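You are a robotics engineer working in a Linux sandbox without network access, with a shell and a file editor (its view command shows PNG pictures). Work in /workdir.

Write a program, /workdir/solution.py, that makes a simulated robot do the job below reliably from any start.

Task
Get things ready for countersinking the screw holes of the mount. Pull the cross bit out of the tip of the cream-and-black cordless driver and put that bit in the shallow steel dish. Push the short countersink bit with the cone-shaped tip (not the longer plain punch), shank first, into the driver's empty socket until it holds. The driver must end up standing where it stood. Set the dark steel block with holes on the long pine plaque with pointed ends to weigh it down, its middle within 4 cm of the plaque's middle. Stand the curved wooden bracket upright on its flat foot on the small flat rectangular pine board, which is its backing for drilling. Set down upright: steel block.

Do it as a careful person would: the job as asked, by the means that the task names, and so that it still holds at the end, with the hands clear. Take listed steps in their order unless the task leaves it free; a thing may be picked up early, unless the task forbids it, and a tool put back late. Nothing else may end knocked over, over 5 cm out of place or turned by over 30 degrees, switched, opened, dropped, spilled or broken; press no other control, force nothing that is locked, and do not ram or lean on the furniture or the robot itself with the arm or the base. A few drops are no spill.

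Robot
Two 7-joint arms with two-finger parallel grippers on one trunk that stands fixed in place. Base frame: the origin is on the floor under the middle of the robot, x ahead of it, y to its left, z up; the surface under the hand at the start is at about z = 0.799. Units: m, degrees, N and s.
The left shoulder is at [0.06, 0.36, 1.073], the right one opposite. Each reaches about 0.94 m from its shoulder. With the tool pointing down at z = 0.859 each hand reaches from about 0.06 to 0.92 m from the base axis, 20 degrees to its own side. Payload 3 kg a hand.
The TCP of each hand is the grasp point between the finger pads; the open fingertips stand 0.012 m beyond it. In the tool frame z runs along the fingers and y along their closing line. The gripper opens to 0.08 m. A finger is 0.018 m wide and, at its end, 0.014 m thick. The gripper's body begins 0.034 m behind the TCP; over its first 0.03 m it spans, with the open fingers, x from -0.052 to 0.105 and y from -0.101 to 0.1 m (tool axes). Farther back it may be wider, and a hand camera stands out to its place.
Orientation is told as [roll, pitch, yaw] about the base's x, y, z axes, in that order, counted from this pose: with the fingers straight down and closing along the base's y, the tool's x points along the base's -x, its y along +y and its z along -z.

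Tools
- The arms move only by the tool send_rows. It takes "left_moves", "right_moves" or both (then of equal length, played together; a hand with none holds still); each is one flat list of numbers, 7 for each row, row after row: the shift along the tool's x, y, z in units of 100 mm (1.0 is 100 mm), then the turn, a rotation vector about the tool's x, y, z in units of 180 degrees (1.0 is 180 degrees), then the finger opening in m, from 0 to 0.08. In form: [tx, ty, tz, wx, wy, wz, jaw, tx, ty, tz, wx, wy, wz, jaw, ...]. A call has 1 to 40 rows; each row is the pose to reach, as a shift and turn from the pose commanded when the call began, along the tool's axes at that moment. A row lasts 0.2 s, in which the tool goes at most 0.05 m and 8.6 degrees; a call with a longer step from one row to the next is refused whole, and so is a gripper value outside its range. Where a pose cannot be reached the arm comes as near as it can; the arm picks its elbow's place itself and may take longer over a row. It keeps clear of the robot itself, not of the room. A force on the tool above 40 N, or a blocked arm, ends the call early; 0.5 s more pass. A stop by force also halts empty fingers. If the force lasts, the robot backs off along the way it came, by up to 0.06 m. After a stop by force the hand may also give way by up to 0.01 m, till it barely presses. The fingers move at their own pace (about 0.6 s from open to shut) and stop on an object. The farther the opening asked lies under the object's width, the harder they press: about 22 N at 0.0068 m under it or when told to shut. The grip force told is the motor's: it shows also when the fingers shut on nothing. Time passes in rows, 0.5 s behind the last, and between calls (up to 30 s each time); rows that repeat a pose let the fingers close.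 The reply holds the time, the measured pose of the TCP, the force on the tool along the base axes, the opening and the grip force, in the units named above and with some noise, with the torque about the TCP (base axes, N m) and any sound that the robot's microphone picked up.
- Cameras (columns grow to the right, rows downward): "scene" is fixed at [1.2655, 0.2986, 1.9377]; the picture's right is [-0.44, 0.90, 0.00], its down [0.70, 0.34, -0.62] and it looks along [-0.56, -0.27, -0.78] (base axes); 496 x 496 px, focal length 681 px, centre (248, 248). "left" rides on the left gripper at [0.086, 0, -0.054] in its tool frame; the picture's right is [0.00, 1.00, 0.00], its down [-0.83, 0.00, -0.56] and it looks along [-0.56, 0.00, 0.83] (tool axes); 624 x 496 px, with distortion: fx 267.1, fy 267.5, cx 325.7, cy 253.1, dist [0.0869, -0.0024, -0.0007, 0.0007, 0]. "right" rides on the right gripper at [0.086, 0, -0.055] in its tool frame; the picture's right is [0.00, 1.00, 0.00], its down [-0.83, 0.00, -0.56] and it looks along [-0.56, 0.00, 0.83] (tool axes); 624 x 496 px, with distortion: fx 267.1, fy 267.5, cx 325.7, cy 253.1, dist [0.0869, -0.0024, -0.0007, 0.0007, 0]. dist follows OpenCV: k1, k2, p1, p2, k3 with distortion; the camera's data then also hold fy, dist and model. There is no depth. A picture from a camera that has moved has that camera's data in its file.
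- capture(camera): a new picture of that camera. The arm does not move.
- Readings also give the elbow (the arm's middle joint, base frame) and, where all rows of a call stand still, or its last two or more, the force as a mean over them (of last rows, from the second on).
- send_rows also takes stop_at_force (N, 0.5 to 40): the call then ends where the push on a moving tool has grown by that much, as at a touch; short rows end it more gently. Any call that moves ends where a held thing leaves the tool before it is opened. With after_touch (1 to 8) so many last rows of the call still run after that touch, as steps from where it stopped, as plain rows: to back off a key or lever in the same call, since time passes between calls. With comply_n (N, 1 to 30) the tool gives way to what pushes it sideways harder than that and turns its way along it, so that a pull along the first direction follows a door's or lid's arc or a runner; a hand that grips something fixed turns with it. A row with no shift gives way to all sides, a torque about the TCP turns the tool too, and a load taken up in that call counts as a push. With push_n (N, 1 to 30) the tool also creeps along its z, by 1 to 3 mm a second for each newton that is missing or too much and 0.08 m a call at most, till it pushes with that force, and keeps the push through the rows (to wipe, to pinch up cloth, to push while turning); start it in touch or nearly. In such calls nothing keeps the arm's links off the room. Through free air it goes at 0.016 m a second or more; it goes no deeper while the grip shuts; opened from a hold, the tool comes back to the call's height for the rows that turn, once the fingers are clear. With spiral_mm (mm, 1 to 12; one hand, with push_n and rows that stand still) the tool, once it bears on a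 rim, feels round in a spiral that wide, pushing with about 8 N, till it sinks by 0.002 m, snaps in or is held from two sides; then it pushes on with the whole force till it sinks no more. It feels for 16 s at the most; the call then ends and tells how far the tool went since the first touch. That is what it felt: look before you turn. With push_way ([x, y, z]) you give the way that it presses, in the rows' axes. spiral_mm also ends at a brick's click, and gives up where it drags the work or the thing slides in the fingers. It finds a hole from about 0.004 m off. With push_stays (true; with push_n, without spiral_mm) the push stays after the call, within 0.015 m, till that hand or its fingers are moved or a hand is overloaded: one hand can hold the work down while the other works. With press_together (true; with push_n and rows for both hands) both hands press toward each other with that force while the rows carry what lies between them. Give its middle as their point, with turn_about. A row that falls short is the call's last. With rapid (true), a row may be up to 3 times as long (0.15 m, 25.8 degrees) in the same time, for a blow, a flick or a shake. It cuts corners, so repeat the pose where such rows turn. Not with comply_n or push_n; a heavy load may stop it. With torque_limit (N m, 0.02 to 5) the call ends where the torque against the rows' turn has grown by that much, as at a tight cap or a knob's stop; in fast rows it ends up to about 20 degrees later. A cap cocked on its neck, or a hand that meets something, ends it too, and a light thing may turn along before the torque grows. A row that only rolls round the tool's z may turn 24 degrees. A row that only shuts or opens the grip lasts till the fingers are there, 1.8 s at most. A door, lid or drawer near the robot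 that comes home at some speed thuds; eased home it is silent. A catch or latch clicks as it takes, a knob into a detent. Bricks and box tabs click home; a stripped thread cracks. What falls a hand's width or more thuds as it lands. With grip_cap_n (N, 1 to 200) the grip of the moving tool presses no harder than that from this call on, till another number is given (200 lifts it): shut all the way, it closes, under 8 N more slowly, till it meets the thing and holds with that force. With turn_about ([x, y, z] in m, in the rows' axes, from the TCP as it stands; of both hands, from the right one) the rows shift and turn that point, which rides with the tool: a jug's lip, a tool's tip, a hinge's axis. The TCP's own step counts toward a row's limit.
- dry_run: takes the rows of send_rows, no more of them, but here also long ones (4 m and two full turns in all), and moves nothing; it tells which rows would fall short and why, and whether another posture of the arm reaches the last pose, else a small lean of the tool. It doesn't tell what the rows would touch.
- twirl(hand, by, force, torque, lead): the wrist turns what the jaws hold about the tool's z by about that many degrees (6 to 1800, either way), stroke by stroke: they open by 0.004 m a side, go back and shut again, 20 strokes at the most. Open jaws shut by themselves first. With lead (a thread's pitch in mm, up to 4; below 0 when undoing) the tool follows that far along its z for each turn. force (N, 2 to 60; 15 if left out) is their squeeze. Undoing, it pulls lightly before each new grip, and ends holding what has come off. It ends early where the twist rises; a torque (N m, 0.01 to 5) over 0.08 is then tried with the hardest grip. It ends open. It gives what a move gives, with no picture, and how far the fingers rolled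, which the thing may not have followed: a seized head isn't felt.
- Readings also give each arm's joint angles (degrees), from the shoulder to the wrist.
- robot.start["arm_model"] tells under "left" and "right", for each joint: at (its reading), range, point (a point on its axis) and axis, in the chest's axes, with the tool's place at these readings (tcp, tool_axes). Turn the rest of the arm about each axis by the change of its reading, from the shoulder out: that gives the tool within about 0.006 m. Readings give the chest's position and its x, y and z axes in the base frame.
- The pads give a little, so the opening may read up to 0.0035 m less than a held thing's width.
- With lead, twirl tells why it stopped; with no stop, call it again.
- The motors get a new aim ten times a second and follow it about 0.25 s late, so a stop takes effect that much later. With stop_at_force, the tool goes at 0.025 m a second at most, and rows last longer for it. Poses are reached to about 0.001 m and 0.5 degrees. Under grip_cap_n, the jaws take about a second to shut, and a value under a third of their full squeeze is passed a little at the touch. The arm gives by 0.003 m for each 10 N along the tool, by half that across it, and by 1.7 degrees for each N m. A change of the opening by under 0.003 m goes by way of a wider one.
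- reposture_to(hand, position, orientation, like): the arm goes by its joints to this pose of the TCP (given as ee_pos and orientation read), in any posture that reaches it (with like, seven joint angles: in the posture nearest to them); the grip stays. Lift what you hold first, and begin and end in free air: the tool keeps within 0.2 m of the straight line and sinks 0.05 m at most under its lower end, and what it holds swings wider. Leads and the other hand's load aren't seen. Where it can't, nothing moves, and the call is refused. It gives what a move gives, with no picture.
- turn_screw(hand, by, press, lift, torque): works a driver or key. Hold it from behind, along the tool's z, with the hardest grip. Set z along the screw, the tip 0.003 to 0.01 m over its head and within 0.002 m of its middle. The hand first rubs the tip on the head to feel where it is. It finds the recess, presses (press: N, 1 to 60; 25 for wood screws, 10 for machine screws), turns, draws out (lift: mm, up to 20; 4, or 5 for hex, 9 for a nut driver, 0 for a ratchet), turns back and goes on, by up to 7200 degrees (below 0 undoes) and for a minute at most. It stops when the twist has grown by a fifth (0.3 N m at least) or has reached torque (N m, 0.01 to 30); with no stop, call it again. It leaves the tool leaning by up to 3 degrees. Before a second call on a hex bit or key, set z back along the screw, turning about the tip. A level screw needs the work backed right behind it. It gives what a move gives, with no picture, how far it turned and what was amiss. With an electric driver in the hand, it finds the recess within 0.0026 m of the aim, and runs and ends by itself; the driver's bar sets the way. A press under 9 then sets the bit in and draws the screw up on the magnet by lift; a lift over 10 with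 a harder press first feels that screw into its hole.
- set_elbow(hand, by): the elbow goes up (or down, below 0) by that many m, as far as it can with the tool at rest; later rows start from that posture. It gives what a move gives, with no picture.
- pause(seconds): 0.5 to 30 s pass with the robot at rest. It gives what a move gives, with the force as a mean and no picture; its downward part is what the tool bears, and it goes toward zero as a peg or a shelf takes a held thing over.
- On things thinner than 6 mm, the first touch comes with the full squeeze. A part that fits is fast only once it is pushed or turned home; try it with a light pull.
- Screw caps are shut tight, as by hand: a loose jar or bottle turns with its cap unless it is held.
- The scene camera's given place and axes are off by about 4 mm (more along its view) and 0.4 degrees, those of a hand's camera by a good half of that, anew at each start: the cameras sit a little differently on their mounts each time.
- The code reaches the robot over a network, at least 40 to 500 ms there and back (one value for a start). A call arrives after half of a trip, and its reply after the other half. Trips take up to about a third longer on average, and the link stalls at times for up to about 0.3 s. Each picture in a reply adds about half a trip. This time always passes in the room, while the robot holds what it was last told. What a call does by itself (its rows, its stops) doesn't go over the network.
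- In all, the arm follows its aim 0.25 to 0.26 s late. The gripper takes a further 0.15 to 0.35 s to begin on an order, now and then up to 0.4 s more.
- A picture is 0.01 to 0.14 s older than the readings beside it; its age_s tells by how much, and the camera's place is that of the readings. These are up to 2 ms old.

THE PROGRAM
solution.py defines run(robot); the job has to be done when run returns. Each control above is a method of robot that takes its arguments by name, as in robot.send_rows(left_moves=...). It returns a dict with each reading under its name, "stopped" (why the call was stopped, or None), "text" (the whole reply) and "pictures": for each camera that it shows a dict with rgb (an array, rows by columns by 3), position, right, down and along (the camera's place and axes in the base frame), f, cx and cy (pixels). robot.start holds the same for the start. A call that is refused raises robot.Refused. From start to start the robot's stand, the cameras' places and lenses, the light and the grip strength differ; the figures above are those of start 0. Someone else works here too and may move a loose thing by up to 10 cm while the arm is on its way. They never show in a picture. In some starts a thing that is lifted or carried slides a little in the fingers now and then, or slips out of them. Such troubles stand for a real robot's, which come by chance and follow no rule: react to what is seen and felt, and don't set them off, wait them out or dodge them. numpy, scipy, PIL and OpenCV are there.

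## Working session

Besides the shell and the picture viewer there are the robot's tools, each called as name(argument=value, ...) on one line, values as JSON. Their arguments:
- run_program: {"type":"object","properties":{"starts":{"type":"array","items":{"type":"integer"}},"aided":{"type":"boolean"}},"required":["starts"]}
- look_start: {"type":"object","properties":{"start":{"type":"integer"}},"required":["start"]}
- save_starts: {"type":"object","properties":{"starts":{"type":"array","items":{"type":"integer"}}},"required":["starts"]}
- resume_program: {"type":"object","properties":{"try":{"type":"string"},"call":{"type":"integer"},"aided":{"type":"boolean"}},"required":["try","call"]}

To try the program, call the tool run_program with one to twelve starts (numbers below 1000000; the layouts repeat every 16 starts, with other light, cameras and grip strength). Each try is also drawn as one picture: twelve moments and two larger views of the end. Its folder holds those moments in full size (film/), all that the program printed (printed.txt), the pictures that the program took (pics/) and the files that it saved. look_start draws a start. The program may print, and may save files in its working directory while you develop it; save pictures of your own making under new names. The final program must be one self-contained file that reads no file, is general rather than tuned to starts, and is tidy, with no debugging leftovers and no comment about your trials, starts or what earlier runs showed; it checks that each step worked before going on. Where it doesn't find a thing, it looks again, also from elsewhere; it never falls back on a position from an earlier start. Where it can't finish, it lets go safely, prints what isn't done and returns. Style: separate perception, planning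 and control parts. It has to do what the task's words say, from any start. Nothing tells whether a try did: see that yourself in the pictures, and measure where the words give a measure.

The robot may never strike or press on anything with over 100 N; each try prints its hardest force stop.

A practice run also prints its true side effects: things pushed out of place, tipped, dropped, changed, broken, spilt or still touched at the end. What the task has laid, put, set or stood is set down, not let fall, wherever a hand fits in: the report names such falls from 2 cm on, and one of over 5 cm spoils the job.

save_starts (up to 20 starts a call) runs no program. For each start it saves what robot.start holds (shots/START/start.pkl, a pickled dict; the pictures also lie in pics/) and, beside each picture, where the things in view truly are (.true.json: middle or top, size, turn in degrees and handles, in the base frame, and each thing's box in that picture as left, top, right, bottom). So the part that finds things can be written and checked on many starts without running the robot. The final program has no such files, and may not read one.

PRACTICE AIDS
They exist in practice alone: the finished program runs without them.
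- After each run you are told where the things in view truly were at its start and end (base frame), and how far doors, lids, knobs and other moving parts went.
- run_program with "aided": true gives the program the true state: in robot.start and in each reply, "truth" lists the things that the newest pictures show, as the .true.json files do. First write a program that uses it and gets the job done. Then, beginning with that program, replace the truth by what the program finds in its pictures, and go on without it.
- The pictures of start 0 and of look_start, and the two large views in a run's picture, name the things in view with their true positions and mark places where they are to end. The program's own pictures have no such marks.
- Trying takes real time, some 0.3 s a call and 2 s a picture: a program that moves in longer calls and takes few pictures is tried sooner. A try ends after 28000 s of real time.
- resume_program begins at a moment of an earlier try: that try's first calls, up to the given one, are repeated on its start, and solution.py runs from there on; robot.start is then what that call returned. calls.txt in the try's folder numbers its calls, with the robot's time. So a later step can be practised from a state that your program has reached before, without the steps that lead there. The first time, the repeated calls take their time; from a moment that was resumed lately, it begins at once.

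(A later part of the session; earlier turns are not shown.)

View /workdir/view/a.png

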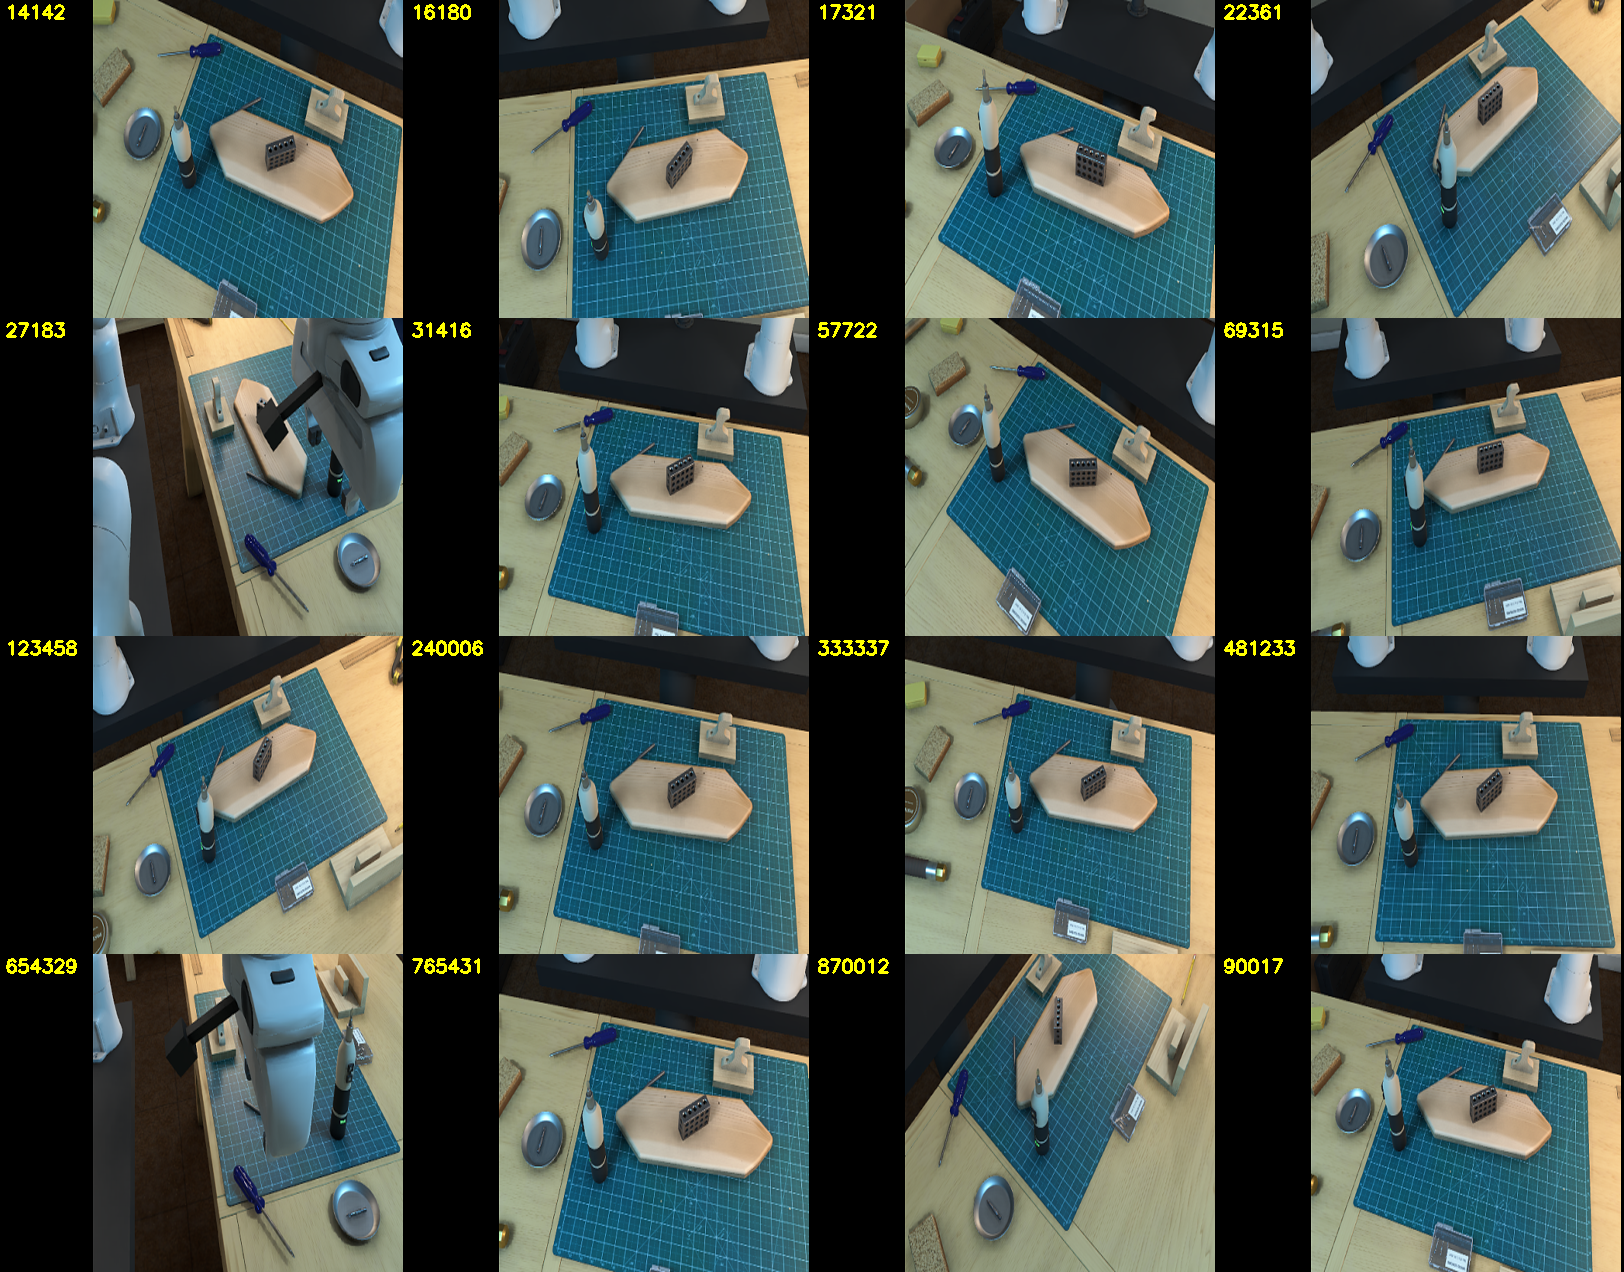

